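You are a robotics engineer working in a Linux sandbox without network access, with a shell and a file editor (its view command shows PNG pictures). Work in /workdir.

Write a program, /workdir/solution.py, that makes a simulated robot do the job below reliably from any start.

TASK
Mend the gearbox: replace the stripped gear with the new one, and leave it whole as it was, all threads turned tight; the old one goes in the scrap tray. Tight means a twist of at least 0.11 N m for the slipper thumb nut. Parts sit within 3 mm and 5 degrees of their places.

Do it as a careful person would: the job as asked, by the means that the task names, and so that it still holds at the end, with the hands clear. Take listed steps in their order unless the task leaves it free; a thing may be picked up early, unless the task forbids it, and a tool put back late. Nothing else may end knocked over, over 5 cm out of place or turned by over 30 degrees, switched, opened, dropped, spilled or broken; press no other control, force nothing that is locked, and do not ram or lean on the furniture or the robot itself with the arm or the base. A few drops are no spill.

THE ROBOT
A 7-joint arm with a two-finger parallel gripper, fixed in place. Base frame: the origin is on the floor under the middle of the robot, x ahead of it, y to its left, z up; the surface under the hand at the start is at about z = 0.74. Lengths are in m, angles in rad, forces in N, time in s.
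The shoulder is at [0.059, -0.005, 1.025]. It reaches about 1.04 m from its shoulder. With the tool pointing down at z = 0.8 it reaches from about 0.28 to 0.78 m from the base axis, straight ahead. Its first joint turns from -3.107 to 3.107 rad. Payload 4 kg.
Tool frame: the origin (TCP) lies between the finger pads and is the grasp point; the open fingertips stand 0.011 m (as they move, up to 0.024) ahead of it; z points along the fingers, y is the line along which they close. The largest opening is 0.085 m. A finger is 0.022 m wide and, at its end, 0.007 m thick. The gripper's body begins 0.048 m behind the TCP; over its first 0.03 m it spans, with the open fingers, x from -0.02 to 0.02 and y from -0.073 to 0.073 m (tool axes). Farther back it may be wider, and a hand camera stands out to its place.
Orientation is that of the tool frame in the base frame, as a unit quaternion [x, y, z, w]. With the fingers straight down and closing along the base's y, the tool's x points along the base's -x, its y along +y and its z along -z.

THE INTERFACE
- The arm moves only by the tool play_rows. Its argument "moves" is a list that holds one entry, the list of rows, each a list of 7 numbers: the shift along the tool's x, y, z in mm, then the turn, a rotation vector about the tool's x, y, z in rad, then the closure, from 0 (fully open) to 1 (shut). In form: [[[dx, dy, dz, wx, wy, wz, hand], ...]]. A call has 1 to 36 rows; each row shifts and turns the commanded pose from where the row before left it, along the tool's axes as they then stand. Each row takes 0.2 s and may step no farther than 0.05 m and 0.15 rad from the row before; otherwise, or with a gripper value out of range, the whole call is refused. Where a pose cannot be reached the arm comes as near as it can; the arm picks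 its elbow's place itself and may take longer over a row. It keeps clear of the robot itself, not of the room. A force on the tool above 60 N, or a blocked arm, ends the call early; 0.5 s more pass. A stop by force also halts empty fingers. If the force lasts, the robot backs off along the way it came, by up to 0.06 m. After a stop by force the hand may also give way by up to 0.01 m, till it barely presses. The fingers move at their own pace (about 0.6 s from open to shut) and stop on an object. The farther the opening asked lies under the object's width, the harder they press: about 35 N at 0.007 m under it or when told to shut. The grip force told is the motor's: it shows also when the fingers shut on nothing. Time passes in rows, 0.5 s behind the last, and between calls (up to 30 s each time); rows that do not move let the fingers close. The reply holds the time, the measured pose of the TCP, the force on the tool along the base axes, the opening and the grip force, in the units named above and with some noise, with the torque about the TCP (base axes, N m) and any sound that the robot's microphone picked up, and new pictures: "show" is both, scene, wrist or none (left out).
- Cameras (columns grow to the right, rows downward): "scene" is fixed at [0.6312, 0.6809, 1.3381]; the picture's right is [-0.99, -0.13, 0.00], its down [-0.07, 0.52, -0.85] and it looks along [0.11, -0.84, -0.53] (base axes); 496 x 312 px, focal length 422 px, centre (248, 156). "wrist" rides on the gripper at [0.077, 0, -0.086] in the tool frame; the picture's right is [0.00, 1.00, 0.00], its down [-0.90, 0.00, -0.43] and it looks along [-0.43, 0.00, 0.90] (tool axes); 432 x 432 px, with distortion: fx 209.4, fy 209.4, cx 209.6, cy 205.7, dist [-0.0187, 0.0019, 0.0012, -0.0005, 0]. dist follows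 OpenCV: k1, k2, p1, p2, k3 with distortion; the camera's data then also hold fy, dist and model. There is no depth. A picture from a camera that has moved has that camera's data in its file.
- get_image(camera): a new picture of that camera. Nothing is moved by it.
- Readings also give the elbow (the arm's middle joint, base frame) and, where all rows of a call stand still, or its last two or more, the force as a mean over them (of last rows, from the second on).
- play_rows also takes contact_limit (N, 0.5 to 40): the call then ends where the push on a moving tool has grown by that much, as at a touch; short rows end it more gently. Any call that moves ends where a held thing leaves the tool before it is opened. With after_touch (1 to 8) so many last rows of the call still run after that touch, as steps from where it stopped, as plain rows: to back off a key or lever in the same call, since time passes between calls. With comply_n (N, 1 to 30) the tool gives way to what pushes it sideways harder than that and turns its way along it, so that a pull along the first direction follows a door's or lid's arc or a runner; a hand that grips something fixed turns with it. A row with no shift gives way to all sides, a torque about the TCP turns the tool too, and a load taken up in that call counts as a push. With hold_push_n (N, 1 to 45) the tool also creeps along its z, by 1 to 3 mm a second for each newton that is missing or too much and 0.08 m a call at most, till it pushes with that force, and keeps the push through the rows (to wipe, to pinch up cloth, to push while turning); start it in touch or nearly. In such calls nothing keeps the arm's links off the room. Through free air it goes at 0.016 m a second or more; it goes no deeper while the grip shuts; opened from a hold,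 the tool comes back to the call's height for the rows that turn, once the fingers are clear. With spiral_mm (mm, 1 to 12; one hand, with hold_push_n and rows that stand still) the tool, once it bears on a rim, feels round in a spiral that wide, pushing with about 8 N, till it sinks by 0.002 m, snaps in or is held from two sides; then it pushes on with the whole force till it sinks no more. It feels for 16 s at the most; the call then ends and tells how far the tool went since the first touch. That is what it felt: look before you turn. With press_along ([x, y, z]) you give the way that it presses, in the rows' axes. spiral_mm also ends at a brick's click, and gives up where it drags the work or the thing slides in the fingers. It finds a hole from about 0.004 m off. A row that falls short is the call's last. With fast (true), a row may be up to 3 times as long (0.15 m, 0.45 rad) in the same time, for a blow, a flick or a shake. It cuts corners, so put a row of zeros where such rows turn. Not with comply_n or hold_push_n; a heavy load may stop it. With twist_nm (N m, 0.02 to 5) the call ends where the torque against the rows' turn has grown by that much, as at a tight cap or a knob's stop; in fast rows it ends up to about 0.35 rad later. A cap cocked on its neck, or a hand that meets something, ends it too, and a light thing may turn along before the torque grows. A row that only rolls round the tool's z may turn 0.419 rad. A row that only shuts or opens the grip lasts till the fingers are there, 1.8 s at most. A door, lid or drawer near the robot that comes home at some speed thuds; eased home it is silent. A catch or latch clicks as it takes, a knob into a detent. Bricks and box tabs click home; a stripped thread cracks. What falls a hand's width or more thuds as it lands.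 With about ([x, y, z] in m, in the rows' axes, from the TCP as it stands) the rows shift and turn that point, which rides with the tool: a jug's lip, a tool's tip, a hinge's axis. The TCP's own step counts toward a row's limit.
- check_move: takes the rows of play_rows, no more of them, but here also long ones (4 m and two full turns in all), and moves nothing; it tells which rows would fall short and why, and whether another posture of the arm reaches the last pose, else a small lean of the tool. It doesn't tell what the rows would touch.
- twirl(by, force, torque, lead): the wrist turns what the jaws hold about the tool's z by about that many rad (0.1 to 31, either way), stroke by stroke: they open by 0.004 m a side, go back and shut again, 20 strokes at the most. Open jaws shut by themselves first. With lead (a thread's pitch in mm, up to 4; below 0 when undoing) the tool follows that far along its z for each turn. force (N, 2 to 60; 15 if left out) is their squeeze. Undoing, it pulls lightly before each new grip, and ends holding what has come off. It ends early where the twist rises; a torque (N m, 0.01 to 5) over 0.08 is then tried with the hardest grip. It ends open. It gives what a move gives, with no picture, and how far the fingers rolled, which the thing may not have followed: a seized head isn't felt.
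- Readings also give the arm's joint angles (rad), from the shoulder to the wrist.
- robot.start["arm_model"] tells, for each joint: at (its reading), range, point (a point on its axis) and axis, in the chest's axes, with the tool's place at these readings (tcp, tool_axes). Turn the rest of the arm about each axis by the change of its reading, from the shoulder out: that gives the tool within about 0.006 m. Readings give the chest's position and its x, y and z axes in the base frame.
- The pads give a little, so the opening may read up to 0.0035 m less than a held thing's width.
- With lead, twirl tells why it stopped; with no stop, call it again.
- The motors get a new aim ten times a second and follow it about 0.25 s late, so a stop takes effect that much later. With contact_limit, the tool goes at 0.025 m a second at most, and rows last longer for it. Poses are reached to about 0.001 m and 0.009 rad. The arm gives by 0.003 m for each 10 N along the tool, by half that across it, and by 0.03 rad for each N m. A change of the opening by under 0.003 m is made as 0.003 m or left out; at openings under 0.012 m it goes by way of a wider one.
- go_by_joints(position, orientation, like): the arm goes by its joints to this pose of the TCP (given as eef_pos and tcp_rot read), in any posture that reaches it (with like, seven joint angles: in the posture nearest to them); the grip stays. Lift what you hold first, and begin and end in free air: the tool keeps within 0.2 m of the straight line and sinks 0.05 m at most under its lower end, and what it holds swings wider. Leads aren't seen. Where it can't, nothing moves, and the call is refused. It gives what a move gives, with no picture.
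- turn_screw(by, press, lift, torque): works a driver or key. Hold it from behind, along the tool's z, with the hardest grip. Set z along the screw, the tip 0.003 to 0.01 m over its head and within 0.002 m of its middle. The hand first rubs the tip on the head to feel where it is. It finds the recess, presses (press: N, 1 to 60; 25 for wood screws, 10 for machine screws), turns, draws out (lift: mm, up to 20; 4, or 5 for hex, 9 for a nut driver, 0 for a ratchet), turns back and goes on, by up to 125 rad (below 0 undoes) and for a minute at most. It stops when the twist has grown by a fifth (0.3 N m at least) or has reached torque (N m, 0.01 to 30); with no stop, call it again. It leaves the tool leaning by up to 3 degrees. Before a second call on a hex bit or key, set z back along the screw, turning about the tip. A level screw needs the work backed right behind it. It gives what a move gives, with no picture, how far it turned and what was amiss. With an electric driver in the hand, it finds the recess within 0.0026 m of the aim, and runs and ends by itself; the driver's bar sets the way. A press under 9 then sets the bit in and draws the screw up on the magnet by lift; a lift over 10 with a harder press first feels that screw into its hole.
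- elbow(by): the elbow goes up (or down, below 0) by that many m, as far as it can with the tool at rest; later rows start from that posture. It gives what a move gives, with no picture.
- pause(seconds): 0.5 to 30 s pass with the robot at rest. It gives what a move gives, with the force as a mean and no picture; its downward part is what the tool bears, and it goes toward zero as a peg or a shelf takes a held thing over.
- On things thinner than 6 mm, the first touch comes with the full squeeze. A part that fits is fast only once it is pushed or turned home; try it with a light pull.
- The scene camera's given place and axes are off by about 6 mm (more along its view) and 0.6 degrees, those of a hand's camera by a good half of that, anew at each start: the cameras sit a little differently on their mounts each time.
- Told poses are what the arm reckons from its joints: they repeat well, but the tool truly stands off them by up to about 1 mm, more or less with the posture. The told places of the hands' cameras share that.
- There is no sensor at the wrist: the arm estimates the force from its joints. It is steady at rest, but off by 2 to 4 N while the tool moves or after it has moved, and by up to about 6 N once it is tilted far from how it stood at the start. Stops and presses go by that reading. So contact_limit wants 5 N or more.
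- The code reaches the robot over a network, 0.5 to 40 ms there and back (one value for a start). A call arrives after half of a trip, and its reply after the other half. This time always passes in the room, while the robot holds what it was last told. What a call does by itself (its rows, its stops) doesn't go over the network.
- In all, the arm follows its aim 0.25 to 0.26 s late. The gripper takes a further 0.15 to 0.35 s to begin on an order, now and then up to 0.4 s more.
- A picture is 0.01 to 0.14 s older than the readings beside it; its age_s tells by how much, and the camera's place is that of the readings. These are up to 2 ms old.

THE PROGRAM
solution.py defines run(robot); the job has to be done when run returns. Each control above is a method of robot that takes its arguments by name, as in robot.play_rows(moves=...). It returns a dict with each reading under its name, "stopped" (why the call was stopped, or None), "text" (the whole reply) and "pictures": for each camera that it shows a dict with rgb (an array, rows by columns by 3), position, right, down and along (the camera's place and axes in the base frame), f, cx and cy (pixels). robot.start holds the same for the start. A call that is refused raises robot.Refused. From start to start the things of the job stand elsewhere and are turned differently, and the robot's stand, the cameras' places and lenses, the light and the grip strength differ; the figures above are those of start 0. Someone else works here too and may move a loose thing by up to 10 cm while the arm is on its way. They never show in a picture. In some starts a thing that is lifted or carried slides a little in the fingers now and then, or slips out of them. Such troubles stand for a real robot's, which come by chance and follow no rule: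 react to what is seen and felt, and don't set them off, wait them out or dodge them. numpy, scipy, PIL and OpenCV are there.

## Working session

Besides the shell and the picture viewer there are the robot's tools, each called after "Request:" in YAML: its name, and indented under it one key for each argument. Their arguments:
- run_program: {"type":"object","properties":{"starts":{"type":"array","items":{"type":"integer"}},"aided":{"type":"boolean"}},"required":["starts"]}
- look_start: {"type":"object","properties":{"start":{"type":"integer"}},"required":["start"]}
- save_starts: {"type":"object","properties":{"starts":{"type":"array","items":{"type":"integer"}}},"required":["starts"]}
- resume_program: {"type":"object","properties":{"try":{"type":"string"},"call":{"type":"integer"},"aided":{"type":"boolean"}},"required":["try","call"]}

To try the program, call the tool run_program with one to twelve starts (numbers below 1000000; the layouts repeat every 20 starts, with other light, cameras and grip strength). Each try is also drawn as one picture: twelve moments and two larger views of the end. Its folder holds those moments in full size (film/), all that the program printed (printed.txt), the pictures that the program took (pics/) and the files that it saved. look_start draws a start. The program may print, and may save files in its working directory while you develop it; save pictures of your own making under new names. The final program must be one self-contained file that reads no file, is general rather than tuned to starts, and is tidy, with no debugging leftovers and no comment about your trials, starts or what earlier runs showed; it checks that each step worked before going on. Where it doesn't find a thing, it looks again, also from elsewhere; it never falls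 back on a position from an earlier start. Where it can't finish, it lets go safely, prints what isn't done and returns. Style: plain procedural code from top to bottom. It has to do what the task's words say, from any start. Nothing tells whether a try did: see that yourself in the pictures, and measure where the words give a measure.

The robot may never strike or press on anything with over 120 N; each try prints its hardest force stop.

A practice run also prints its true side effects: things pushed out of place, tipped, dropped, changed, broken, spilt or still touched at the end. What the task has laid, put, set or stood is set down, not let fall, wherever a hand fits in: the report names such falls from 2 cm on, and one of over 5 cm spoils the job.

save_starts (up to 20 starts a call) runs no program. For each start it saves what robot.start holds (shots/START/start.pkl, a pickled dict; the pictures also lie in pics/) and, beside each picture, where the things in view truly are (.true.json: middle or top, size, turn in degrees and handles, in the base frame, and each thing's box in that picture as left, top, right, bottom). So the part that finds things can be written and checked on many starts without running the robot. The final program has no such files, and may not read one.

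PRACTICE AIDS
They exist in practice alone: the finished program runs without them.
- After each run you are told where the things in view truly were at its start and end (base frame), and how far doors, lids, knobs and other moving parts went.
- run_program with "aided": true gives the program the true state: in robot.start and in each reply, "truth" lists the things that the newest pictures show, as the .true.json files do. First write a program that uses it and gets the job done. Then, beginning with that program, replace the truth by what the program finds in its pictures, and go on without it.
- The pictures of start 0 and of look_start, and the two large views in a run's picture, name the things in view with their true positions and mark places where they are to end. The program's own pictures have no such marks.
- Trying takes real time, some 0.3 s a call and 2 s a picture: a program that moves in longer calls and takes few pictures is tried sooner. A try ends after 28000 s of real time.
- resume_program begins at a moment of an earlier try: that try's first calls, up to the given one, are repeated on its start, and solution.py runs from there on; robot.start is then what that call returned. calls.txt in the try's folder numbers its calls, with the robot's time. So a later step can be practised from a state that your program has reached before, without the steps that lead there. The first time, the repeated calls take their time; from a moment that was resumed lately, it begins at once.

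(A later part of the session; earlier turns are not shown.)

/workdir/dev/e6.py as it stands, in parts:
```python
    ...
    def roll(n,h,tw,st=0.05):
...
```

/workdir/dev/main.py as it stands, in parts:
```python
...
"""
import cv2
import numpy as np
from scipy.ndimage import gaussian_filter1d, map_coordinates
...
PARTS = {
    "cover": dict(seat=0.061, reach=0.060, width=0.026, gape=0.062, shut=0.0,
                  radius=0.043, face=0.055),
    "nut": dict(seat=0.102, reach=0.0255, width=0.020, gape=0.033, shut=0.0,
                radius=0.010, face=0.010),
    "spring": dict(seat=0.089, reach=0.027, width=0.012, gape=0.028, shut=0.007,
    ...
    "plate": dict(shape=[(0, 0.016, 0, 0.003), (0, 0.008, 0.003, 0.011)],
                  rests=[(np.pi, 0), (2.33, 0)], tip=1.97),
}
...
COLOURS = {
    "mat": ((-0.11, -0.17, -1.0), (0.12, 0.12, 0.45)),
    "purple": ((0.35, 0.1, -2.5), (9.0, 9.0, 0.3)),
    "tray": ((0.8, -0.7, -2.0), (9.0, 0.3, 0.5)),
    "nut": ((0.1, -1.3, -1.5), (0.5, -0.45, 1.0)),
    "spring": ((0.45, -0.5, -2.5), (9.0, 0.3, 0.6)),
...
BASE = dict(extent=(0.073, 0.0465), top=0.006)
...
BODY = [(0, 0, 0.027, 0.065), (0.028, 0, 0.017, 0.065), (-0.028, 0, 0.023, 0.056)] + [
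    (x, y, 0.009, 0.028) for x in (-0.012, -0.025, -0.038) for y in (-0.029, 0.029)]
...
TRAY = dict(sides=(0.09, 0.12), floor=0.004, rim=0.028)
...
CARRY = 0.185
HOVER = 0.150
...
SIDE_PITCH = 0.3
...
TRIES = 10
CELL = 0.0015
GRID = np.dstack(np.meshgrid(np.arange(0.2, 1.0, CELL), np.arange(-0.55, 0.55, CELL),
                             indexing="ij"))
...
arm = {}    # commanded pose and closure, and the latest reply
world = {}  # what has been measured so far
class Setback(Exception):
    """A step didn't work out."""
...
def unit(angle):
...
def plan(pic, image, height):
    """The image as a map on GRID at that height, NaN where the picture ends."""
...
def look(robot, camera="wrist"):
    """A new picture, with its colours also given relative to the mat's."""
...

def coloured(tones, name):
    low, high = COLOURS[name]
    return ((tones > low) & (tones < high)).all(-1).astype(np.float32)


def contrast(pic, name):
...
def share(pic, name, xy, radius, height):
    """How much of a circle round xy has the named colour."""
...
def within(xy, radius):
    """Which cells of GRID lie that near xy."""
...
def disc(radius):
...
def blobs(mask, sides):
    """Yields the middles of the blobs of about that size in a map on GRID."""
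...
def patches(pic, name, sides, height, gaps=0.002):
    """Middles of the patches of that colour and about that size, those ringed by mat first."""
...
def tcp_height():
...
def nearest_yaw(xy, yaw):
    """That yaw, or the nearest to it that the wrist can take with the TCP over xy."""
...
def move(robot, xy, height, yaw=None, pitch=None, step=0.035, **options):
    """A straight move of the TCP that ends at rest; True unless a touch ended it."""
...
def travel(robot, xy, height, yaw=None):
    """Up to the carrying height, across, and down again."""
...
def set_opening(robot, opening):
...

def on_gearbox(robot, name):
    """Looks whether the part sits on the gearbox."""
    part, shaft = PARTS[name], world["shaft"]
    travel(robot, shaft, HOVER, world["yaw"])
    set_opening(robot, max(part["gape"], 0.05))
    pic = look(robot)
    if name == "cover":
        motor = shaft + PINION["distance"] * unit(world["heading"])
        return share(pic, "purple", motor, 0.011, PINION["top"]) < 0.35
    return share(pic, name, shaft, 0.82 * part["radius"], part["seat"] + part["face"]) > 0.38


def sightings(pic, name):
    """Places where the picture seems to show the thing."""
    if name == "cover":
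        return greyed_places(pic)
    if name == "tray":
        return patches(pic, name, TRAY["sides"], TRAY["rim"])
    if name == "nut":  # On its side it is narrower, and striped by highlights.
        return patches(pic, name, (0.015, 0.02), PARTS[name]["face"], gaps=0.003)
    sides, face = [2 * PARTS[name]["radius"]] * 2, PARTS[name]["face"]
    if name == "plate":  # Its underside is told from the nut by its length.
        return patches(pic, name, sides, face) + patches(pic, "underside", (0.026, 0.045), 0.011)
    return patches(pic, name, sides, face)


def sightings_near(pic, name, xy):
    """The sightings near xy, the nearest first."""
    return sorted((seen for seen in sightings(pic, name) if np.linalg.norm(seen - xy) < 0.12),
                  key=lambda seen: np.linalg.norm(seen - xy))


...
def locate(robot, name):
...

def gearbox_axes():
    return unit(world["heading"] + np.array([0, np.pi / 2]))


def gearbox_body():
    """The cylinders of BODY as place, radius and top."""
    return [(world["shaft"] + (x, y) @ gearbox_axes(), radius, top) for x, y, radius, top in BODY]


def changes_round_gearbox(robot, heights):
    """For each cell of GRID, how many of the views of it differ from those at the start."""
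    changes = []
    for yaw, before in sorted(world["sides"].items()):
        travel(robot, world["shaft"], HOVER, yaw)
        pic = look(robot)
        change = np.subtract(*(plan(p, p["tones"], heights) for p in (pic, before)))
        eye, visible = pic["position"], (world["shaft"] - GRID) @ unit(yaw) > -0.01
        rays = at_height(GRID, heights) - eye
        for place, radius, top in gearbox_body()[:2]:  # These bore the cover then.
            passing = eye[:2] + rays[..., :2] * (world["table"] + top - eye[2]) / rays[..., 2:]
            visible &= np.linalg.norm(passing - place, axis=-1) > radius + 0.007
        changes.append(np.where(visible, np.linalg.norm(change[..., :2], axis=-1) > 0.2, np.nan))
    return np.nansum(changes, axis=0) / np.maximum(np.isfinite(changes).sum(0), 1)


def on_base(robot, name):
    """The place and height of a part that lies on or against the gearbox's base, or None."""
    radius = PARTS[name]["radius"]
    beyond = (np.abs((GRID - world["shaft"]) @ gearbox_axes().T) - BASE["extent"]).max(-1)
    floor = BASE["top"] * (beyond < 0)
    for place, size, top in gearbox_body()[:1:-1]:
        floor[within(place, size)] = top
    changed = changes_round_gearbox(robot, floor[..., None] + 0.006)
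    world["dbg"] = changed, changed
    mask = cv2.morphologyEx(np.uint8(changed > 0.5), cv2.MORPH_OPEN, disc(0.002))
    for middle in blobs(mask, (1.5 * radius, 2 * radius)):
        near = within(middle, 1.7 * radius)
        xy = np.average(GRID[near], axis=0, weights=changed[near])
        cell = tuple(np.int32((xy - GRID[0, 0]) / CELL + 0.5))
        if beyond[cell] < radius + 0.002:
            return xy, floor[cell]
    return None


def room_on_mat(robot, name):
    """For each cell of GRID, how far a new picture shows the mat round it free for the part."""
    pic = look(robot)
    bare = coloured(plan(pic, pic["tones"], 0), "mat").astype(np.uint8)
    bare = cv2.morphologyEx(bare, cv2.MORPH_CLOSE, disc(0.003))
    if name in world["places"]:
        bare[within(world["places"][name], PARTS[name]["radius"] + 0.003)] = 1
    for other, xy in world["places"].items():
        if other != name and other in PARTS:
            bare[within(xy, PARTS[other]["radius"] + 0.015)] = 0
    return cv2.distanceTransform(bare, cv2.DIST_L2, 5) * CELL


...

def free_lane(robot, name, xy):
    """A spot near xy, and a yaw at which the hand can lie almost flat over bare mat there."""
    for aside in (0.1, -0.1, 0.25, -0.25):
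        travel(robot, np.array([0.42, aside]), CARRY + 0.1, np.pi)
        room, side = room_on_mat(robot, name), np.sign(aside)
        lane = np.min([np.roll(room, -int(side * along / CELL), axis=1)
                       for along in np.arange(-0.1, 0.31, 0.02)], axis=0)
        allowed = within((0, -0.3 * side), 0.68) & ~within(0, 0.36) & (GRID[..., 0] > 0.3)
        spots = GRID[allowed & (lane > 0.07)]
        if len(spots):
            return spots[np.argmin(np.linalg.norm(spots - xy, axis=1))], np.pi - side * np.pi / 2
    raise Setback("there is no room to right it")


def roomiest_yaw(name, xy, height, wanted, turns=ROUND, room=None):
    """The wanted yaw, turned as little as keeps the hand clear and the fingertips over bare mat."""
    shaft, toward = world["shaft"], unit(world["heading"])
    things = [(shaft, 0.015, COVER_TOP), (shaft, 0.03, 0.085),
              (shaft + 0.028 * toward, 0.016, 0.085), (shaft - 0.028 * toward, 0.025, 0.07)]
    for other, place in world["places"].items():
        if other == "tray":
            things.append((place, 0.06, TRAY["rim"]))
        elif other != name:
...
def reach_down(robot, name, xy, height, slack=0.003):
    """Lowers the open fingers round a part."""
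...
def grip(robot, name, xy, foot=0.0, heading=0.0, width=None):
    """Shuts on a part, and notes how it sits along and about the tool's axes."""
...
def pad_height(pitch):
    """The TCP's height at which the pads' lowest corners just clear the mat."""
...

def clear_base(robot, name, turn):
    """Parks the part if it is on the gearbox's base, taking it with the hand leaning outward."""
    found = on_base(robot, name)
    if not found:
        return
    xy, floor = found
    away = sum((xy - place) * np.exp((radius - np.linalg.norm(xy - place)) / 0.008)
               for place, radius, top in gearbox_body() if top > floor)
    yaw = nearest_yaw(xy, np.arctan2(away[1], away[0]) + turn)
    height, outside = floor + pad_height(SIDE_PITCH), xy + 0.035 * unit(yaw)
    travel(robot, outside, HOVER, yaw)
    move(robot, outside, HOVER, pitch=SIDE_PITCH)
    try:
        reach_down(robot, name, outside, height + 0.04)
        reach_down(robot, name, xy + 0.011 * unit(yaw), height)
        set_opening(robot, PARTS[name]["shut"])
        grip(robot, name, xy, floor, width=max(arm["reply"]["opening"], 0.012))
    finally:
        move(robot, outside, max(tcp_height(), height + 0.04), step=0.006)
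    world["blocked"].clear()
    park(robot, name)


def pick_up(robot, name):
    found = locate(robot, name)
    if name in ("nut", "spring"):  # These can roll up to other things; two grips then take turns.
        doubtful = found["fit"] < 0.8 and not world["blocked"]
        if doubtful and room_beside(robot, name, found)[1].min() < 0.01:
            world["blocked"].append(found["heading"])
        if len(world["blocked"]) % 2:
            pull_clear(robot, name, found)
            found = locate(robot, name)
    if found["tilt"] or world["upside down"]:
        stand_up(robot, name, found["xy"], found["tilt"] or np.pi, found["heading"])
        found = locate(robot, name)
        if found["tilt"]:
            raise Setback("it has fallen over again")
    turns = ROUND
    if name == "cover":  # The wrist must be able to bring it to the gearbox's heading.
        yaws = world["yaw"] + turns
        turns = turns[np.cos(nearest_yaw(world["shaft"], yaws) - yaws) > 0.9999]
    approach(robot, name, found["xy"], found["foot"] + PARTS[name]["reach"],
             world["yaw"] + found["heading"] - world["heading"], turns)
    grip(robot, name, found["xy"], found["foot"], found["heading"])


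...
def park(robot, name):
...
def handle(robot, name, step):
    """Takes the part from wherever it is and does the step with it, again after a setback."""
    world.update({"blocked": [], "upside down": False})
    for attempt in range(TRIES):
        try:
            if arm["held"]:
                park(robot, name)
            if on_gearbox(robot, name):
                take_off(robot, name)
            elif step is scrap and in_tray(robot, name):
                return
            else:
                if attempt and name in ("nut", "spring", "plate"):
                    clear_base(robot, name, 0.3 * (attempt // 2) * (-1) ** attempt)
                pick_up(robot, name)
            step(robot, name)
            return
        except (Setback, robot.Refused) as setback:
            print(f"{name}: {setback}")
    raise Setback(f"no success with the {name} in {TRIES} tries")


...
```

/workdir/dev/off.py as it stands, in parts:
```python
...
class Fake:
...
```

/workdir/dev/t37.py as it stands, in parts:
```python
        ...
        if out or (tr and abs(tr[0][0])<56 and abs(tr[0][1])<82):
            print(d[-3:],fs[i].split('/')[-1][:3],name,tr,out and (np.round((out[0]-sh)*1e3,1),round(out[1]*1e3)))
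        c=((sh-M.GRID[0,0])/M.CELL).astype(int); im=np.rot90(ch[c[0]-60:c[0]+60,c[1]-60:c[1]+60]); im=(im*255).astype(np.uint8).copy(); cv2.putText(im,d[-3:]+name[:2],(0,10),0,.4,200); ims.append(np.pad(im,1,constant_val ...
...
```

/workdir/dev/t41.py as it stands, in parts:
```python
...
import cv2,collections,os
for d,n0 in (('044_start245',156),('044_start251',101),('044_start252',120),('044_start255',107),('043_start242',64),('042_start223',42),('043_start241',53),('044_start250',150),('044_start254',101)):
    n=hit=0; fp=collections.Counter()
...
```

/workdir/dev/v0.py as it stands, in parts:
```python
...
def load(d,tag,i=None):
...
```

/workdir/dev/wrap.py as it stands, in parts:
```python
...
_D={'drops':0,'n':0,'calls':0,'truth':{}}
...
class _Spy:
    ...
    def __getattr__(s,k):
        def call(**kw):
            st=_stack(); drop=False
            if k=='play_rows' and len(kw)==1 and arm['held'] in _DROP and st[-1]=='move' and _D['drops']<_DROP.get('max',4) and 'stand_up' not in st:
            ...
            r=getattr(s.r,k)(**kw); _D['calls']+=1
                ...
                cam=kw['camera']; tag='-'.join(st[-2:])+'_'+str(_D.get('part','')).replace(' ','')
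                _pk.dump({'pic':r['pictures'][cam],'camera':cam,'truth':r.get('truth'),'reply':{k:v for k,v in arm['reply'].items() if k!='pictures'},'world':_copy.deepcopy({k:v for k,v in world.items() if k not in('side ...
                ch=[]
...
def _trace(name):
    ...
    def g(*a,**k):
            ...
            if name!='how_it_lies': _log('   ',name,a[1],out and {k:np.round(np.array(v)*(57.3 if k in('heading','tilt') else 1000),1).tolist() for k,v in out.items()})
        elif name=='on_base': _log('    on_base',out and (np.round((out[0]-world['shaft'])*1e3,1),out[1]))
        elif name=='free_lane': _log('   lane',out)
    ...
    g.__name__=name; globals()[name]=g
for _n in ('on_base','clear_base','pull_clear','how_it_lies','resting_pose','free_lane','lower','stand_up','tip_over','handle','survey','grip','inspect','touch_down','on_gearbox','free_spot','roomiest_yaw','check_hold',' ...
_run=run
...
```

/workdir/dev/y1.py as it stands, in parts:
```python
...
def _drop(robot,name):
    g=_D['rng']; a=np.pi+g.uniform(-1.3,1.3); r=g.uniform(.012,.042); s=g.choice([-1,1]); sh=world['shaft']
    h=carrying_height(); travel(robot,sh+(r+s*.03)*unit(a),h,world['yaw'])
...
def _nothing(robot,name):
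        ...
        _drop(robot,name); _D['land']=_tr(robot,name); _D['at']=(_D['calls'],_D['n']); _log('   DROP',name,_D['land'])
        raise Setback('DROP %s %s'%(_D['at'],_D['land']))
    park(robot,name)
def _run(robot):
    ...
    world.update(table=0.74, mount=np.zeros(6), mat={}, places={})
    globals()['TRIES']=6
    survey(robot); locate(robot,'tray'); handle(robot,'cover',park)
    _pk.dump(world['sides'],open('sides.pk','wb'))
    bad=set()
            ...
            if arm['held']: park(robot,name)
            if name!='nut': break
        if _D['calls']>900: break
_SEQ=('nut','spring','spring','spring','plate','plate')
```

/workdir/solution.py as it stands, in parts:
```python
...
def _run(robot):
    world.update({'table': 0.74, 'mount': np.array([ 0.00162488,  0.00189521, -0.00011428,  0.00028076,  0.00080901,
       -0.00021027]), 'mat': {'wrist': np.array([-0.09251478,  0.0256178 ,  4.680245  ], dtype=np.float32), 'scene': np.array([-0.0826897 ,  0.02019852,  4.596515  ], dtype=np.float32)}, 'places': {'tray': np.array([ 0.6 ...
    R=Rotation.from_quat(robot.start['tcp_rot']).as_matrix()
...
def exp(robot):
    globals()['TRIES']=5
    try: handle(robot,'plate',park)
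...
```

Request:
resume_program:
  try: "044_start255"
  call: 584
  aided: true

```text
start 255: the program ran to its end; ended at 1319 s after 82 calls; force stops 0; side effects: none; picture: runs/045_start255/film.png
truly, at the start (base frame, m): new gear middle [0.675, 0.205, 0.761], turned -90.0 degrees; slipper plate middle [0.69, 0.05, 0.823], turned -90.0 degrees; slipper thumb nut middle [0.69, 0.05, 0.847], turned -90.0 degrees; gear cover middle [0.69, 0.042, 0.828], turned -90.0 degrees; stripped gear middle [0.69, 0.05, 0.815], turned -90.0 degrees; scrap tray top [0.68, -0.135, 0.744], turned -90.0 degrees
truly, at the end (base frame, m): new gear middle [0.675, 0.205, 0.761], turned -90.0 degrees; slipper plate middle [0.581, 0.157, 0.745], turned -23.0 degrees; slipper spring middle [0.516, 0.115, 0.746], turned -167.0 degrees; slipper thumb nut middle [0.479, -0.11, 0.745], turned -124.0 degrees; gear cover middle [0.556, 0.053, 0.767], turned -90.0 degrees; stripped gear middle [0.69, 0.05, 0.815], turned -90.0 degrees; leaflet middle [0.976, 0.112, 0.873], turned -88.0 degrees
[([0.581, 0.157, 0.745], -23.0, 0)] [([0.556, 0.053, 0.767], -90.0, 0)] 82
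```

```bash
cd /workdir/dev; cp main_v4.py ../solution.py; grep "plate \[\|resting\|!!\|lane (\|on_base (" ../runs/045_start255/log.txt | cut -c1-150 | head -8; python3 - <<'E'
s=open('main.py').read()
def rep(a,b):
    global s
    assert s.count(a)==1,(a,s.count(a))
    s=s.replace(a,b)
def between(a,b,new):
    global s
    i=s.index(a); j=s.index(b,i); s=s[:i]+new+s[j:]
between("def gearbox_axes(","def changes_round_gearbox","")
rep('''def on_gearbox(robot, name):''','''def gearbox_axes():
    return unit(world["heading"] + np.array([0, np.pi / 2]))


def gearbox_body():
    """The cylinders of BODY as place, radius and top."""
    return [(world["shaft"] + (x, y) @ gearbox_axes(), radius, top) for x, y, radius, top in BODY]


def off_base(xy):
    """How far outside the gearbox's base plate a place lies."""
    return (np.abs((xy - world["shaft"]) @ gearbox_axes().T) - BASE["extent"]).max(-1)


def on_gearbox(robot, name):''')
between('''    if name == "plate":  # Its underside''','''def sightings_near''','''    seen = patches(pic, name, sides, face)
    if name == "plate":  # Its underside, flat or aslant, has the colour of the gearbox's base.
        seen += [xy for xy in patches(pic, "underside", (0.026, 0.045), 0.011)
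                 if off_base(xy) > 0.01]
    return seen


''')
rep('''    sides, face = [2 * PARTS[name]["radius"]] * 2, PARTS[name]["face"]
    seen = patches(pic, name, sides, face)
''','''    seen = patches(pic, name, [2 * PARTS[name]["radius"]] * 2, PARTS[name]["face"])
''')
between("def on_base(","def room_on_mat",'''def on_base(robot, name):
    """The place and height of a part that lies on or against the gearbox's base, or None."""
    radius, floor = PARTS[name]["radius"], BASE["top"] * (off_base(GRID) < 0)
    for place, size, top in gearbox_body()[:1:-1]:
        floor[within(place, size)] = top
    changed = changes_round_gearbox(robot, floor[..., None] + 0.006)
    world["dbg"] = changed, changed
    mask = cv2.morphologyEx(np.uint8(changed > 0.5), cv2.MORPH_OPEN, disc(0.002))
    for middle in blobs(mask, (1.5 * radius, 2 * radius)):
        near = within(middle, 1.7 * radius)
        xy = np.average(GRID[near], axis=0, weights=changed[near])
        world["dbg2"] = changed[within(xy, radius)].mean()
        if off_base(xy) < radius + 0.002 and changed[within(xy, radius)].mean() > 0.5:
            return xy, np.median(floor[within(xy, CELL)])
    return None


''')
open('main.py','w').write(s)
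t=open('t37.py').read().replace("round(out[1]*1e3)))","round(out[1]*1e3),round(M.world['dbg2'],2)))")
open('t37.py','w').write(t)
w=open('wrap.py').read().replace("('sides','dbg')","('sides','dbg','dbg2')"); open('wrap.py','w').write(w)
E
for r in 042 043 044; do python3 t37.py $r | sed 's/array//; s/np.float64//' | grep -v "^231 02\|^231 03"; done; python3 t41.py | sed "s/'s:[^,}]*[,}]//g"
```

```text
#7 pic 000 wrist exp-on_gearbox_plate ['new gear [0.675, 0.205, 0.761] -90.0 0', 'plate [0.607, 0.06, 0.746] 178.0 180', 'spring [0.516, 0.115, 0.746]
    resting_pose plate {'xy': [607.7, 58.6], 'foot': 0.0, 'tilt': 180.0, 'heading': 7.5, 'fit': 584.2}
   lane (array([0.43, 0.06]), np.float64(1.5707963267948966))
#59 pic 009 wrist inspect-view_from_plate ['plate [0.421, 0.072, 0.745] -47.0 0']
#74 pic 012 wrist free_spot-room_on_mat_plate ['plate [0.69, 0.05, 0.868] -46.0 1']
#81 pic 013 wrist exp-truth_plate ['plate [0.581, 0.157, 0.745] -23.0 0']
220 018 nut ([-45, 84, 8], 159) (([-44.2,  84.6]), 0, (1.0))
223 023 nut ([-58, -24, 5], 180) (([-57.4, -24.4]), 0, (1.0))
223 033 spring ([-32, -30, 12], 0) (([-30.8, -29.2]), 6, (0.99))
225 018 nut ([-38, -16, 16], 90) (([-37.7, -15.5]), 6, (0.83))
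228 017 nut ([-37, -8, 11], 180) (([-38.4,  -6.2]), 6, (1.0))
231 018 nut ([-35, 39, 33], 0) (([-32.5,  39.7]), 28, (0.85))
232 043 spring ([-40, -12, 12], 0) (([-39.7,  -9.3]), 6, (0.99))
232 067 plate ([-56, -2, 6], 180) (([-57.3,   0.3]), 0, (0.94))
237 074 spring ([-41, -6, 12], 90) (([-40.5,  -5.2]), 6, (1.0))
238 054 plate [] (([-59. ,  28.9]), 0, (0.98))
238 078 spring ([-18, -5, 84], 180) None
240 047 plate ([-39, -21, 11], 0) (([-39.8, -19.2]), 6, (0.99))
242 088 spring ([-34, -23, 12], 180) (([-33.1, -23. ]), 6, (1.0))
243 056 plate ([-63, 26, 6], 180) (([-62.9,  27.8]), 0, (0.97))
243 137 spring ([-6, -14, 84], 0) None
244 100 plate ([-57, -22, 9], 15) (([-55.7, -23.4]), 0, (0.85))
244 105 plate ([-55, -24, 10], 16) (([-54.2, -25. ]), 0, (0.87))
245 018 nut ([-28, -28, 11], 0) (([-26.1, -27.1]), 6, (0.99))
248 017 nut ([-35, 52, 16], 90) (([-36.5,  52.4]), 6, (0.57))
250 141 spring ([-55, 1, 6], 0) None
251 049 spring ([-20, 40, 64], 90) (([-16.8,  36.7]), 56, (0.93))
253 018 nut ([-57, -80, 5], 180) (([-57.8, -80. ]), 0, (1.0))
255 098 spring ([-26, -35, 12], 0) (([-23.6, -34.7]), 6, (0.95))
044_start245 14 11 {'w:[50  0]': 1, 'w:[200   0]': 1,   'w:[-400   50]': 1}
044_start251 14 4 {'w:[50 50]': 1, 'w:[100  50]': 1, 'w:[100 -50]': 1,   
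044_start252 19 14 {'w:[50 50]': 2, 'w:[200 100]': 2, 'w:[100   0]': 1}
044_start255 14 11 {'w:[-400 -200]': 1,  'w:[100 -50]': 1}
043_start242 9 9 {}
042_start223 17 17 {'w:[50  0]': 1}
043_start241 7 7 {'w:[250 -50]': 1, 'w:[-400  450]': 1}
044_start250 18 18 {'w:[150 -50]': 5}
044_start254 8 8 {'w:[250   0]': 3,  'w:[-400  350]': 1, 'w:[-400  150]': 1, 
```

```bash
cd /workdir/dev; python3 - <<'E'
s=open('main.py').read()
def between(a,b,new):
    global s
    i=s.index(a); j=s.index(b,i); s=s[:i]+new+s[j:]
between("def clear_base(","def pick_up",'''def clear_base(robot, name, turn):
    """Parks the part if it is on the gearbox's base, taking it with the hand leaning outward."""
    found = on_base(robot, name)
    if not found:
        return
    xy, floor = found
    walls = [(xy - place, np.linalg.norm(xy - place) - radius)
             for place, radius, top in gearbox_body() if top > floor]
    away = sum(offset * np.exp(-gap / 0.008) for offset, gap in walls)
    yaw = nearest_yaw(xy, np.arctan2(away[1], away[0]) + turn)
    # The nearer the wall, the more it is the pads' inner edges that take it.
    aside = np.clip(0.0185 - min(gap for _, gap in walls), 0.003, 0.012)
    height, outside = floor + pad_height(SIDE_PITCH), xy + 0.035 * unit(yaw)
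    travel(robot, outside, HOVER, yaw)
    move(robot, outside, HOVER, pitch=SIDE_PITCH)
    try:
        reach_down(robot, name, outside, height + 0.04)
        reach_down(robot, name, xy + aside * unit(yaw), height, slack=0.004)
        set_opening(robot, PARTS[name]["shut"])
        grip(robot, name, xy, floor, width=max(arm["reply"]["opening"], 0.012))
    finally:
        move(robot, outside, max(tcp_height(), height + 0.04), step=0.006)
    world["blocked"].clear()
    park(robot, name)


''')
open('main.py','w').write(s)
y=open('y1.py').read()
y=y.replace("_SEQ=('nut','spring','spring','spring','plate','plate')","_SEQ=('plate',)*6").replace("    _pk.dump(world['sides']","    handle(robot,'nut',park); handle(robot,'spring',park)\n    _pk.dump(world['sides']").replace("r=g.uniform(.012,.042)","r=g.uniform(.015,.06)").replace("['TRIES']=6","['TRIES']=5").replace(">900",">750")
y=y.replace("raise Setback('DROP %s %s'%(_D['at'],_D['land']))","raise Setback('DROP %d %s'%(_D['n'],_D['land'] and (*_D['land'][0],_D['land'][1])))")
open('y2.py','w').write(y)
E
cat main.py wrap.py y2.py > ../solution.py; python3 -m py_compile ../solution.py
```

```text
(no output)
```

Request:
run_program:
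  starts: [256,257,258,259,260,261,262,263,265,268]
  aided: true

```text
start 256: the program ran to its end; ended at 1413 s after 684 calls; force stops 0; side effects: none; picture: runs/046_start256/film.png
truly, at the start (base frame, m): new gear middle [0.725, 0.155, 0.761], turned -90.0 degrees; slipper plate middle [0.74, 0.0, 0.823], turned -90.0 degrees; slipper thumb nut middle [0.74, 0.0, 0.847], turned -90.0 degrees; gear cover middle [0.74, -0.008, 0.828], turned -90.0 degrees; stripped gear middle [0.74, 0.0, 0.815], turned -90.0 degrees; scrap tray top [0.73, -0.185, 0.744], turned -90.0 degrees
truly, at the end (base frame, m): new gear middle [0.725, 0.155, 0.761], turned -90.0 degrees; slipper plate middle [0.626, -0.141, 0.745], turned -145.0 degrees; slipper spring middle [0.583, 0.052, 0.746], turned -90.0 degrees; slipper thumb nut middle [0.634, 0.084, 0.745], turned 134.0 degrees; gear cover middle [0.609, -0.049, 0.767], turned -89.0 degrees; stripped gear middle [0.74, 0.0, 0.815], turned -90.0 degrees; scrap tray top [0.73, -0.185, 0.744], turned -90.0 degrees; scrap tray middle [0.73, -0.185, 0.754], turned -90.0 degrees; leaflet middle [1.039, 0.055, 0.873], turned -94.0 degrees
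plate: DROP 21 (-81, -14, 6, 180)
plate: DROP 41 (-76, -10, 6, 180)
plate: DROP 62 (-120, -5, 9, 133)
plate: DROP 83 (-61, -1, 9, 12)
plate: DROP 95 (-89, -22, 5, 0)
plate: DROP 109 (-68, 21, 5, 0)
plate: the fingers didn't get hold of it

start 257: the program ran to its end; ended at 1510 s after 730 calls; force stops 0; side effects: none; picture: runs/046_start257/film.png
truly, at the start (base frame, m): new gear middle [0.675, 0.205, 0.761], turned -90.0 degrees; slipper plate middle [0.69, 0.05, 0.823], turned -90.0 degrees; slipper thumb nut middle [0.69, 0.05, 0.847], turned -90.0 degrees; gear cover middle [0.69, 0.042, 0.828], turned -90.0 degrees; stripped gear middle [0.69, 0.05, 0.815], turned -90.0 degrees; scrap tray top [0.68, -0.135, 0.744], turned -90.0 degrees
truly, at the end (base frame, m): new gear middle [0.675, 0.205, 0.761], turned -90.0 degrees; slipper plate middle [0.583, -0.115, 0.745], turned 123.0 degrees; slipper spring middle [0.581, 0.153, 0.746], turned -90.0 degrees; slipper thumb nut middle [0.576, -0.043, 0.745], turned 171.0 degrees; gear cover middle [0.555, 0.054, 0.767], turned -89.0 degrees; stripped gear middle [0.69, 0.05, 0.815], turned -90.0 degrees; scrap tray top [0.68, -0.135, 0.744], turned -90.0 degrees; scrap tray middle [0.68, -0.135, 0.754], turned -90.0 degrees; leaflet middle [0.92, 0.035, 0.873], turned -84.0 degrees
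plate: DROP 21 (-53, -1, 10, 18)
plate: DROP 33 (-80, 8, 6, 180)
plate: DROP 54 (-43, -21, 11, 0)
plate: DROP 66 (-114, -69, 6, 175)
plate: DROP 87 (-90, 39, 6, 180)
plate: DROP 108 (-76, 6, 6, 180)

start 258: the program ran to its end; ended at 2362 s after 1294 calls; force stops 0; side effects: none; picture: runs/046_start258/film.png
truly, at the start (base frame, m): new gear middle [0.625, 0.205, 0.761], turned -90.0 degrees; slipper plate middle [0.64, 0.05, 0.823], turned -90.0 degrees; slipper thumb nut middle [0.64, 0.05, 0.847], turned -90.0 degrees; gear cover middle [0.64, 0.042, 0.828], turned -90.0 degrees; stripped gear middle [0.64, 0.05, 0.815], turned -90.0 degrees; scrap tray top [0.63, -0.135, 0.744], turned -90.0 degrees
truly, at the end (base frame, m): new gear middle [0.625, 0.205, 0.761], turned -90.0 degrees; slipper plate middle [0.515, -0.058, 0.754], turned -176.0 degrees; slipper spring middle [0.485, 0.081, 0.746], turned -90.0 degrees; slipper thumb nut middle [0.53, 0.126, 0.745], turned 138.0 degrees; gear cover middle [0.515, -0.016, 0.767], turned -92.0 degrees; stripped gear middle [0.64, 0.05, 0.815], turned -90.0 degrees; scrap tray top [0.63, -0.135, 0.744], turned -90.0 degrees; leaflet middle [0.852, 0.042, 0.873], turned -104.0 degrees; scrap tray middle [0.63, -0.135, 0.754], turned -90.0 degrees
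plate: DROP 21 (-85, -61, 9, 138)
plate: the fingers didn't get hold of it
plate: DROP 53 (-173, 18, 6, 180)
plate: DROP 74 (-131, 62, 5, 0)
plate: DROP 88 (-69, -57, 6, 180)
plate: it isn't in the fingers
plate: DROP 125 (-55, 65, 9, 151)
plate: DROP 145 (-125, -107, 14, 110)
plate: the plate wasn't found
plate: the plate wasn't found
plate: the plate wasn't found
plate: the plate wasn't found
FAIL plate ([-125, -107, 14], 110)

start 259: the program ran to its end; ended at 1210 s after 592 calls; force stops 0; side effects: none; picture: runs/046_start259/film.png
truly, at the start (base frame, m): new gear middle [0.625, 0.055, 0.761], turned -90.0 degrees; slipper plate middle [0.64, -0.1, 0.823], turned -90.0 degrees; slipper thumb nut middle [0.64, -0.1, 0.847], turned -90.0 degrees; gear cover middle [0.64, -0.108, 0.828], turned -90.0 degrees; stripped gear middle [0.64, -0.1, 0.815], turned -90.0 degrees; scrap tray top [0.63, -0.285, 0.744], turned -90.0 degrees
truly, at the end (base frame, m): new gear middle [0.625, 0.055, 0.761], turned -90.0 degrees; slipper plate middle [0.41, 0.077, 0.746], turned 114.0 degrees; slipper spring middle [0.52, -0.2, 0.746], turned -90.0 degrees; slipper thumb nut middle [0.545, -0.006, 0.745], turned 134.0 degrees; gear cover middle [0.421, -0.08, 0.767], turned -92.0 degrees; stripped gear middle [0.64, -0.1, 0.815], turned -89.0 degrees; scrap tray top [0.63, -0.285, 0.744], turned -90.0 degrees; scrap tray middle [0.63, -0.285, 0.754], turned -90.0 degrees
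plate: DROP 21 (-25, -51, 11, 0)
plate: it isn't in the fingers
plate: DROP 44 (-57, 43, 8, 154)
plate: DROP 64 (-88, 34, 6, 180)
plate: it isn't in the fingers
plate: there is no room to right it
plate: there is no room to right it
plate: there is no room to right it
FAIL plate ([-231, 176, 6], 180)

start 260: the program ran to its end; ended at 1300 s after 642 calls; force stops 0; side effects: none; picture: runs/046_start260/film.png
truly, at the start (base frame, m): new gear middle [0.725, 0.155, 0.761], turned -90.0 degrees; slipper plate middle [0.74, 0.0, 0.823], turned -90.0 degrees; slipper thumb nut middle [0.74, 0.0, 0.847], turned -90.0 degrees; gear cover middle [0.74, -0.008, 0.828], turned -90.0 degrees; stripped gear middle [0.74, 0.0, 0.815], turned -90.0 degrees; scrap tray top [0.73, -0.185, 0.744], turned -90.0 degrees
truly, at the end (base frame, m): new gear middle [0.725, 0.155, 0.761], turned -90.0 degrees; slipper plate middle [0.573, 0.079, 0.745], turned -102.0 degrees; slipper spring middle [0.647, -0.122, 0.746], turned -63.0 degrees; slipper thumb nut middle [0.641, 0.093, 0.745], turned 134.0 degrees; gear cover middle [0.606, -0.03, 0.767], turned -89.0 degrees; stripped gear middle [0.74, 0.0, 0.815], turned -90.0 degrees; scrap tray top [0.73, -0.185, 0.744], turned -90.0 degrees; scrap tray middle [0.73, -0.185, 0.754], turned -90.0 degrees; leaflet middle [0.993, 0.03, 0.873], turned -107.0 degrees
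plate: DROP 21 (-183, -26, 6, 180)
plate: DROP 41 (-112, -112, 15, 43)
plate: the fingers didn't get hold of it
plate: DROP 74 (-92, -63, 5, 0)
plate: DROP 86 (-35, -29, 11, 0)
plate: DROP 98 (-93, -9, 5, 0)
plate: DROP 112 (-87, 51, 5, 0)

start 261: the program ran to its end; ended at 1552 s after 758 calls; force stops 0; side effects: none; picture: runs/046_start261/film.png
truly, at the start (base frame, m): new gear middle [0.625, 0.055, 0.761], turned -90.0 degrees; slipper plate middle [0.64, -0.1, 0.823], turned -90.0 degrees; slipper spring middle [0.64, -0.1, 0.835], turned -90.0 degrees; slipper thumb nut middle [0.64, -0.1, 0.847], turned -90.0 degrees; gear cover middle [0.64, -0.108, 0.828], turned -90.0 degrees; stripped gear middle [0.64, -0.1, 0.815], turned -90.0 degrees; scrap tray top [0.63, -0.285, 0.744], turned -90.0 degrees
truly, at the end (base frame, m): new gear middle [0.625, 0.055, 0.761], turned -90.0 degrees; slipper plate middle [0.43, -0.07, 0.745], turned 61.0 degrees; slipper spring middle [0.498, -0.054, 0.746], turned -89.0 degrees; slipper thumb nut middle [0.541, -0.009, 0.745], turned 134.0 degrees; gear cover middle [0.51, -0.155, 0.767], turned -95.0 degrees; stripped gear middle [0.64, -0.1, 0.815], turned -90.0 degrees; scrap tray top [0.63, -0.286, 0.744], turned -90.0 degrees; scrap tray middle [0.63, -0.286, 0.754], turned -90.0 degrees
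plate: DROP 21 (-126, 44, 8, 161)
plate: DROP 41 (-161, 95, 6, 180)
plate: DROP 60 (-115, 55, 6, 180)
plate: the fingers didn't get hold of it
plate: DROP 87 (-130, -100, 9, 143)
plate: DROP 108 (-72, -13, 5, 0)
plate: DROP 122 (-67, -91, 6, 180)

start 262: the program ran to its end; ended at 1735 s after 861 calls; force stops 0; side effects: none; picture: runs/046_start262/film.png
truly, at the start (base frame, m): new gear middle [0.575, 0.055, 0.761], turned -90.0 degrees; slipper plate middle [0.59, -0.1, 0.823], turned -90.0 degrees; slipper thumb nut middle [0.59, -0.1, 0.847], turned -90.0 degrees; gear cover middle [0.59, -0.108, 0.828], turned -90.0 degrees; stripped gear middle [0.59, -0.1, 0.815], turned -90.0 degrees; scrap tray top [0.58, -0.285, 0.744], turned -90.0 degrees
truly, at the end (base frame, m): new gear middle [0.575, 0.055, 0.761], turned -90.0 degrees; slipper plate middle [0.497, 0.046, 0.745], turned -160.0 degrees; slipper spring middle [0.436, -0.062, 0.746], turned -90.0 degrees; slipper thumb nut middle [0.481, -0.02, 0.745], turned 134.0 degrees; gear cover middle [0.466, -0.16, 0.767], turned -92.0 degrees; stripped gear middle [0.59, -0.1, 0.815], turned -91.0 degrees; scrap tray middle [0.58, -0.285, 0.754], turned -90.0 degrees; leaflet middle [0.84, -0.197, 0.873], turned -98.0 degrees
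plate: DROP 21 (-161, -50, 9, 138)
plate: the fingers didn't get hold of it
plate: DROP 55 (-38, -48, 11, 0)
plate: DROP 67 (-59, -17, 6, 180)
plate: DROP 86 (-140, -203, 6, 180)
plate: DROP 107 (-57, -37, 9, 15)
plate: DROP 119 (-51, -48, 11, 22)
plate: it isn't in the fingers
plate: the fingers can't get round it

start 263: the program ran to its end; ended at 1438 s after 714 calls; force stops 0; side effects: none; picture: runs/046_start263/film.png
truly, at the start (base frame, m): new gear middle [0.725, 0.105, 0.761], turned -90.0 degrees; slipper plate middle [0.74, -0.05, 0.823], turned -90.0 degrees; slipper thumb nut middle [0.74, -0.05, 0.847], turned -90.0 degrees; gear cover middle [0.74, -0.058, 0.828], turned -90.0 degrees; stripped gear middle [0.74, -0.05, 0.815], turned -90.0 degrees; scrap tray top [0.73, -0.235, 0.744], turned -90.0 degrees
truly, at the end (base frame, m): new gear middle [0.725, 0.105, 0.761], turned -90.0 degrees; slipper plate middle [0.641, 0.115, 0.745], turned -74.0 degrees; slipper thumb nut middle [0.643, 0.044, 0.745], turned 135.0 degrees; gear cover middle [0.605, -0.066, 0.767], turned -88.0 degrees; scrap tray top [0.73, -0.235, 0.744], turned -90.0 degrees; leaflet middle [0.99, 0.05, 0.873], turned -94.0 degrees; scrap tray middle [0.73, -0.235, 0.754], turned -90.0 degrees
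plate: DROP 21 (-57, 78, 6, 180)
plate: DROP 40 (-253, 15, 6, 180)
plate: the fingers didn't get hold of it
plate: DROP 71 (-57, 38, 9, 141)
plate: DROP 91 (-70, -14, 5, 0)
plate: DROP 105 (-84, 54, 5, 0)
plate: DROP 119 (-87, -4, 5, 0)

start 265: the program ran to its end; ended at 1251 s after 606 calls; force stops 0; side effects: none; picture: runs/046_start265/film.png
truly, at the start (base frame, m): new gear middle [0.625, 0.105, 0.761], turned -90.0 degrees; slipper plate middle [0.64, -0.05, 0.823], turned -90.0 degrees; slipper spring middle [0.64, -0.05, 0.835], turned -90.0 degrees; slipper thumb nut middle [0.64, -0.05, 0.847], turned -90.0 degrees; gear cover middle [0.64, -0.058, 0.828], turned -90.0 degrees; stripped gear middle [0.64, -0.05, 0.815], turned -90.0 degrees; scrap tray top [0.63, -0.235, 0.744], turned -90.0 degrees; scrap tray middle [0.63, -0.235, 0.754], turned -90.0 degrees
truly, at the end (base frame, m): new gear middle [0.625, 0.105, 0.761], turned -90.0 degrees; slipper plate middle [0.513, -0.196, 0.745], turned -131.0 degrees; slipper spring middle [0.477, -0.09, 0.746], turned -90.0 degrees; slipper thumb nut middle [0.518, -0.125, 0.745], turned 122.0 degrees; gear cover middle [0.511, -0.009, 0.767], turned -89.0 degrees; stripped gear middle [0.64, -0.05, 0.815], turned -89.0 degrees; scrap tray top [0.63, -0.235, 0.744], turned -90.0 degrees; scrap tray middle [0.63, -0.235, 0.754], turned -90.0 degrees; leaflet middle [0.904, -0.113, 0.873], turned -85.0 degrees
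plate: DROP 21 (-121, -113, 5, 0)
plate: DROP 34 (96, 56, 5, 0)
plate: DROP 48 (-208, 25, 6, 180)
plate: DROP 70 (-88, 40, 7, 163)
plate: DROP 91 (-37, -56, 11, 0)
plate: DROP 103 (9, 103, 5, 0)

start 268: the program ran to its end; ended at 1635 s after 820 calls; force stops 0; side effects: none; picture: runs/046_start268/film.png
truly, at the start (base frame, m): new gear middle [0.725, 0.205, 0.761], turned -90.0 degrees; slipper plate middle [0.74, 0.05, 0.823], turned -90.0 degrees; slipper thumb nut middle [0.74, 0.05, 0.847], turned -90.0 degrees; gear cover middle [0.74, 0.042, 0.828], turned -90.0 degrees; stripped gear middle [0.74, 0.05, 0.815], turned -90.0 degrees; scrap tray top [0.635, 0.083, 0.744], turned -84.0 degrees; scrap tray middle [0.635, 0.083, 0.754], turned -84.0 degrees
truly, at the end (base frame, m): new gear middle [0.725, 0.205, 0.761], turned -90.0 degrees; slipper plate middle [0.641, 0.099, 0.749], turned -146.0 degrees; slipper spring middle [0.527, 0.105, 0.746], turned -89.0 degrees; slipper thumb nut middle [0.532, 0.043, 0.745], turned 134.0 degrees; gear cover middle [0.572, -0.056, 0.767], turned -90.0 degrees; stripped gear middle [0.74, 0.05, 0.815], turned -90.0 degrees; scrap tray top [0.634, 0.083, 0.744], turned -84.0 degrees; scrap tray middle [0.634, 0.083, 0.754], turned -84.0 degrees; leaflet middle [0.94, -0.028, 0.873], turned -100.0 degrees; grease carton middle [1.085, 0.48, 0.77], turned -84.0 degrees
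plate: DROP 20 (-98, 50, 9, 0)
plate: the plate wasn't found
plate: the plate wasn't found
plate: the plate wasn't found
plate: the plate wasn't found
FAIL plate ([-98, 50, 9], 0)
```

```bash
cd /workdir/dev; cp main_v4.py ../solution.py
```

```text
(no output)
```

```bash
cd /workdir/dev; cmp ../solution.py main_v4.py && echo "solution = v4"; cp main.py main_v5a.py; python3 - <<'E'
s=open('main.py').read()
def rep(a,b):
    global s
    assert s.count(a)==1,(a,s.count(a))
    s=s.replace(a,b)
def between(a,b,new):
    global s
    i=s.index(a); j=s.index(b,i); s=s[:i]+new+s[j:]
rep('''def coloured(tones, name):
    low, high = COLOURS[name]
''','''def coloured(tones, name):
    if name == "upturned plate":
        return coloured(tones, "plate") + coloured(tones, "underside")
    low, high = COLOURS[name]
''')
rep('''patches(pic, "underside", (0.026, 0.045), 0.011)''','''patches(pic, "upturned plate", (0.02, 0.045), 0.011, gaps=0.003)''')
rep("rests=[(np.pi, 0), (2.33, 0)]","rests=[(np.pi, 0), (2.33, 0), (1.9, 0)]")
between("def free_lane(","def roomiest_yaw",'''def free_lane(robot, name, xy):
    """A spot near xy, and a yaw at which the hand can lie almost flat over bare mat there."""
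    for width, aside in product((0.07, 0.048), (0.1, -0.1, 0.25, -0.25)):
        travel(robot, np.array([0.42, aside]), CARRY + 0.1, np.pi)
        room, side = room_on_mat(robot, name), np.sign(aside)
        lane = np.min([np.roll(room, -int(side * along / CELL), axis=1)
                       for along in width * np.linspace(-1.4, 4.3, 21)], axis=0)
        allowed = within((0, -0.3 * side), 0.68) & ~within(0, 0.36) & (GRID[..., 0] > 0.3)
        spots = GRID[allowed & (lane > width)]
        if len(spots):
            return spots[np.argmin(np.linalg.norm(spots - xy, axis=1))], np.pi - side * np.pi / 2
    raise Setback("there is no room to right it")


''')
rep('import cv2\n','from itertools import product\n\nimport cv2\n')
between("def clear_base(","def pick_up",'''def take_from_wall(robot, name, xy, floor, away, gap):
    """Parks a part that lies that gap from a wall, taking it with the hand leaning away."""
    turn = 0.3 * (world["attempt"] // 2 % 3) * (-1) ** world["attempt"]
    yaw = nearest_yaw(xy, np.arctan2(away[1], away[0]) + turn)
    height, outside = floor + pad_height(SIDE_PITCH), xy + 0.035 * unit(yaw)
    travel(robot, outside, HOVER, yaw)
    move(robot, outside, HOVER, pitch=SIDE_PITCH)
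    try:
        reach_down(robot, name, outside, height + 0.04)
        reach_down(robot, name, xy + np.clip(0.0185 - gap, 0.003, 0.012) * unit(yaw), height, 0.004)
        set_opening(robot, PARTS[name]["shut"])
        grip(robot, name, xy, floor, width=max(arm["reply"]["opening"], 0.012))
    finally:
        move(robot, outside, max(tcp_height(), height + 0.04), step=0.006)
    world["blocked"].clear()
    park(robot, name)


def clear_base(robot, name):
    """Parks the part if it has landed on the gearbox's base."""
    xy, floor = on_base(robot, name)
    if xy is not None:
        walls = [(xy - place, np.linalg.norm(xy - place) - radius)
                 for place, radius, top in gearbox_body() if top > floor]
        away = sum(offset * np.exp(-gap / 0.008) for offset, gap in walls)
        take_from_wall(robot, name, xy, floor, away, min(gap for _, gap in walls))


def clear_tray(robot, name):
    """Parks the part if it has landed in the tray."""
    middle, radius = locate(robot, "tray")["xy"], PARTS[name]["radius"]
    pic, level = look(robot), TRAY["floor"] + 0.006
    mask = coloured(plan(pic, pic["tones"], level), "upturned plate" if name == "plate" else name)
    mask = cv2.morphologyEx(np.uint8(mask), cv2.MORPH_OPEN, disc(0.002))
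    for xy in blobs(cv2.morphologyEx(mask, cv2.MORPH_CLOSE, disc(0.003)), (radius, 1.8 * radius)):
        if share(pic, "tray", xy, radius + 0.005, level) > 0.6:
            return take_from_wall(robot, name, xy, TRAY["floor"], middle - xy, radius)


''')
rep('''    """The place and height of a part that lies on or against the gearbox's base, or None."""''','''    """The place and height of a part that lies on or against the gearbox's base, or two Nones."""''')
rep('''            return xy, np.median(floor[within(xy, CELL)])
    return None
''','''            return xy, np.median(floor[within(xy, CELL)])
    return None, None
''')
rep('''                if attempt and name in ("nut", "spring", "plate"):
                    clear_base(robot, name, 0.3 * (attempt // 2) * (-1) ** attempt)
                pick_up(robot, name)
''','''                if attempt > 0 and name in ("nut", "spring", "plate"):
                    clear_base(robot, name)
                if attempt > 1 and name in ("nut", "plate"):
                    clear_tray(robot, name)
                pick_up(robot, name)
''')
rep('''    for attempt in range(TRIES):
''','''    for attempt in range(TRIES):
        world["attempt"] = attempt
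''')
open('main.py','w').write(s)
w=open('wrap.py').read().replace("out and (np.round((out[0]-world['shaft'])*1e3,1),out[1])","out[0] is not None and (np.round((out[0]-world['shaft'])*1e3,1),out[1])").replace("('on_base','clear_base',","('on_base','take_from_wall','clear_tray','clear_base',"); open('wrap.py','w').write(w)
E
sed -i "s/('044_start245',156),/('046_start258',145),('044_start245',156),/" t41.py; python3 t41.py | sed "s/'s:[^,}]*[,}]//g"; cat > t44.py <<'E'
from off import *
import os
M.travel=lambda *a,**k:None
fs=sorted(glob.glob('../runs/046_start259/*free_lane*.pkl'))[-4:]
Ds=[pickle.load(open(f,'rb')) for f in fs]*2
class R:
    k=iter(Ds)
    def get_image(s,camera): return {'pictures':{camera:next(s.k)['pic']}}
M.world.clear(); M.world.update(Ds[0]['world']); print(M.world['places'])
try: print(M.free_lane(R(),'plate',np.array([.41,.077])))
except M.Setback as e: print(e)
# tray finder on all plumb tray pictures
M.take_from_wall=lambda r,n,xy,*a: print('   TAKE',n,np.round(xy,3),f[8:])
c=0
for f in sorted(glob.glob('../runs/03[78]*/*in_tray*.pkl'))+sorted(glob.glob('../runs/046_start268/*.pkl'))[22:40]:
    D=pickle.load(open(f,'rb')); M.world.clear(); M.world.update(D['world'])
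    if D['camera']!='wrist' or 'tray' not in M.world['places']: continue
    M.locate=lambda r,n: dict(xy=M.world['places']['tray']); c+=1
    for n in ('nut','plate'): M.clear_tray(Fake(D['pic']),n)
print(c)
E
python3 t44.py
```

```text
solution = v4
046_start258 15 12 {'w:[150 100]': 1,   'w:[50  0]': 1, 'w:[-400  450]': 1, 'w:[-400  150]': 1, 'w:[-400  -50]': 2, 'w:[100 100]': 1, 'w:[100   0]': 1}
044_start245 14 13 {'w:[50 50]': 1,  'w:[100 100]': 1, 'w:[50  0]': 1, 'w:[200   0]': 1,  'w:[-400   50]': 1}
044_start251 14 11 {'w:[200  50]': 2, 'w:[50 50]': 1,   'w:[100  50]': 1, 'w:[100 -50]': 1,  'w:[250 100]': 2}
044_start252 19 14 {'w:[50 50]': 2, 'w:[200 100]': 3, 'w:[100 100]': 1, 'w:[100   0]': 1}
044_start255 14 12 {'w:[50 50]': 1, 'w:[-400 -200]': 1,  'w:[100 100]': 1, 'w:[100 -50]': 1}
043_start242 9 9 {}
042_start223 17 17 {'w:[50  0]': 1}
043_start241 7 7 {'w:[250 -50]': 1, 'w:[-400  450]': 1}
044_start250 18 18 {'w:[150 -50]': 5}
044_start254 8 8 {'w:[250   0]': 3,  'w:[-400  350]': 1, 'w:[-400  150]': 1,  'w:[-400  400]': 3, 'w:[50 50]': 1}
{'tray': array([ 0.63, -0.28]), 'cover': array([ 0.42, -0.08]), 'nut': array([ 0.55, -0.01]), 'spring': array([ 0.52, -0.2 ]), 'plate': array([0.41, 0.08])}
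(array([0.45, 0.09]), np.float64(1.5707963267948966))
   TAKE plate [0.64 0.1 ] 046_start268/024_on_base-changes_round_gearbox_plate.pkl
   TAKE plate [0.65 0.1 ] 046_start268/027_inspect-view_from_plate.pkl
   TAKE plate [0.64 0.1 ] 046_start268/028_locate-candidates_plate.pkl
   TAKE plate [0.65 0.1 ] 046_start268/030_inspect-view_from_plate.pkl
   TAKE plate [0.64 0.1 ] 046_start268/032_locate-candidates_plate.pkl
   TAKE plate [0.65 0.1 ] 046_start268/034_inspect-view_from_plate.pkl
   TAKE plate [0.64 0.1 ] 046_start268/036_locate-candidates_plate.pkl
35
```

```bash
cd /workdir/dev; sed -i 's/for along in width \* np.linspace(-1.4, 4.3, 21)\]/for along in np.arange(-0.1, 4.4 * width, 0.02)]/' main.py; python3 t44.py | sed -n 2p; sed -e "s/_SEQ=('nut','spring','spring','spring','plate','plate')/_SEQ=('nut','spring','plate','plate','plate')/; s/r=g.uniform(.012,.042)/r=g.uniform(.015,.075)/; s/>900/>750/" y1.py > y3.py; python3 - <<'E'
y=open('y3.py').read()
y=y.replace("raise Setback('DROP %s %s'%(_D['at'],_D['land']))","raise Setback('DROP %d %s'%(_D['n'],_D['land'] and (*_D['land'][0],_D['land'][1])))").replace("if name!='nut': break","if name=='plate' or arm['held']: break").replace("['TRIES']=6","['TRIES']=5")
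open('y3.py','w').write(y)
E
cat main.py wrap.py y3.py > ../solution.py; python3 -m py_compile ../solution.py
```

```text
(array([0.45, 0.13]), np.float64(1.5707963267948966))
```

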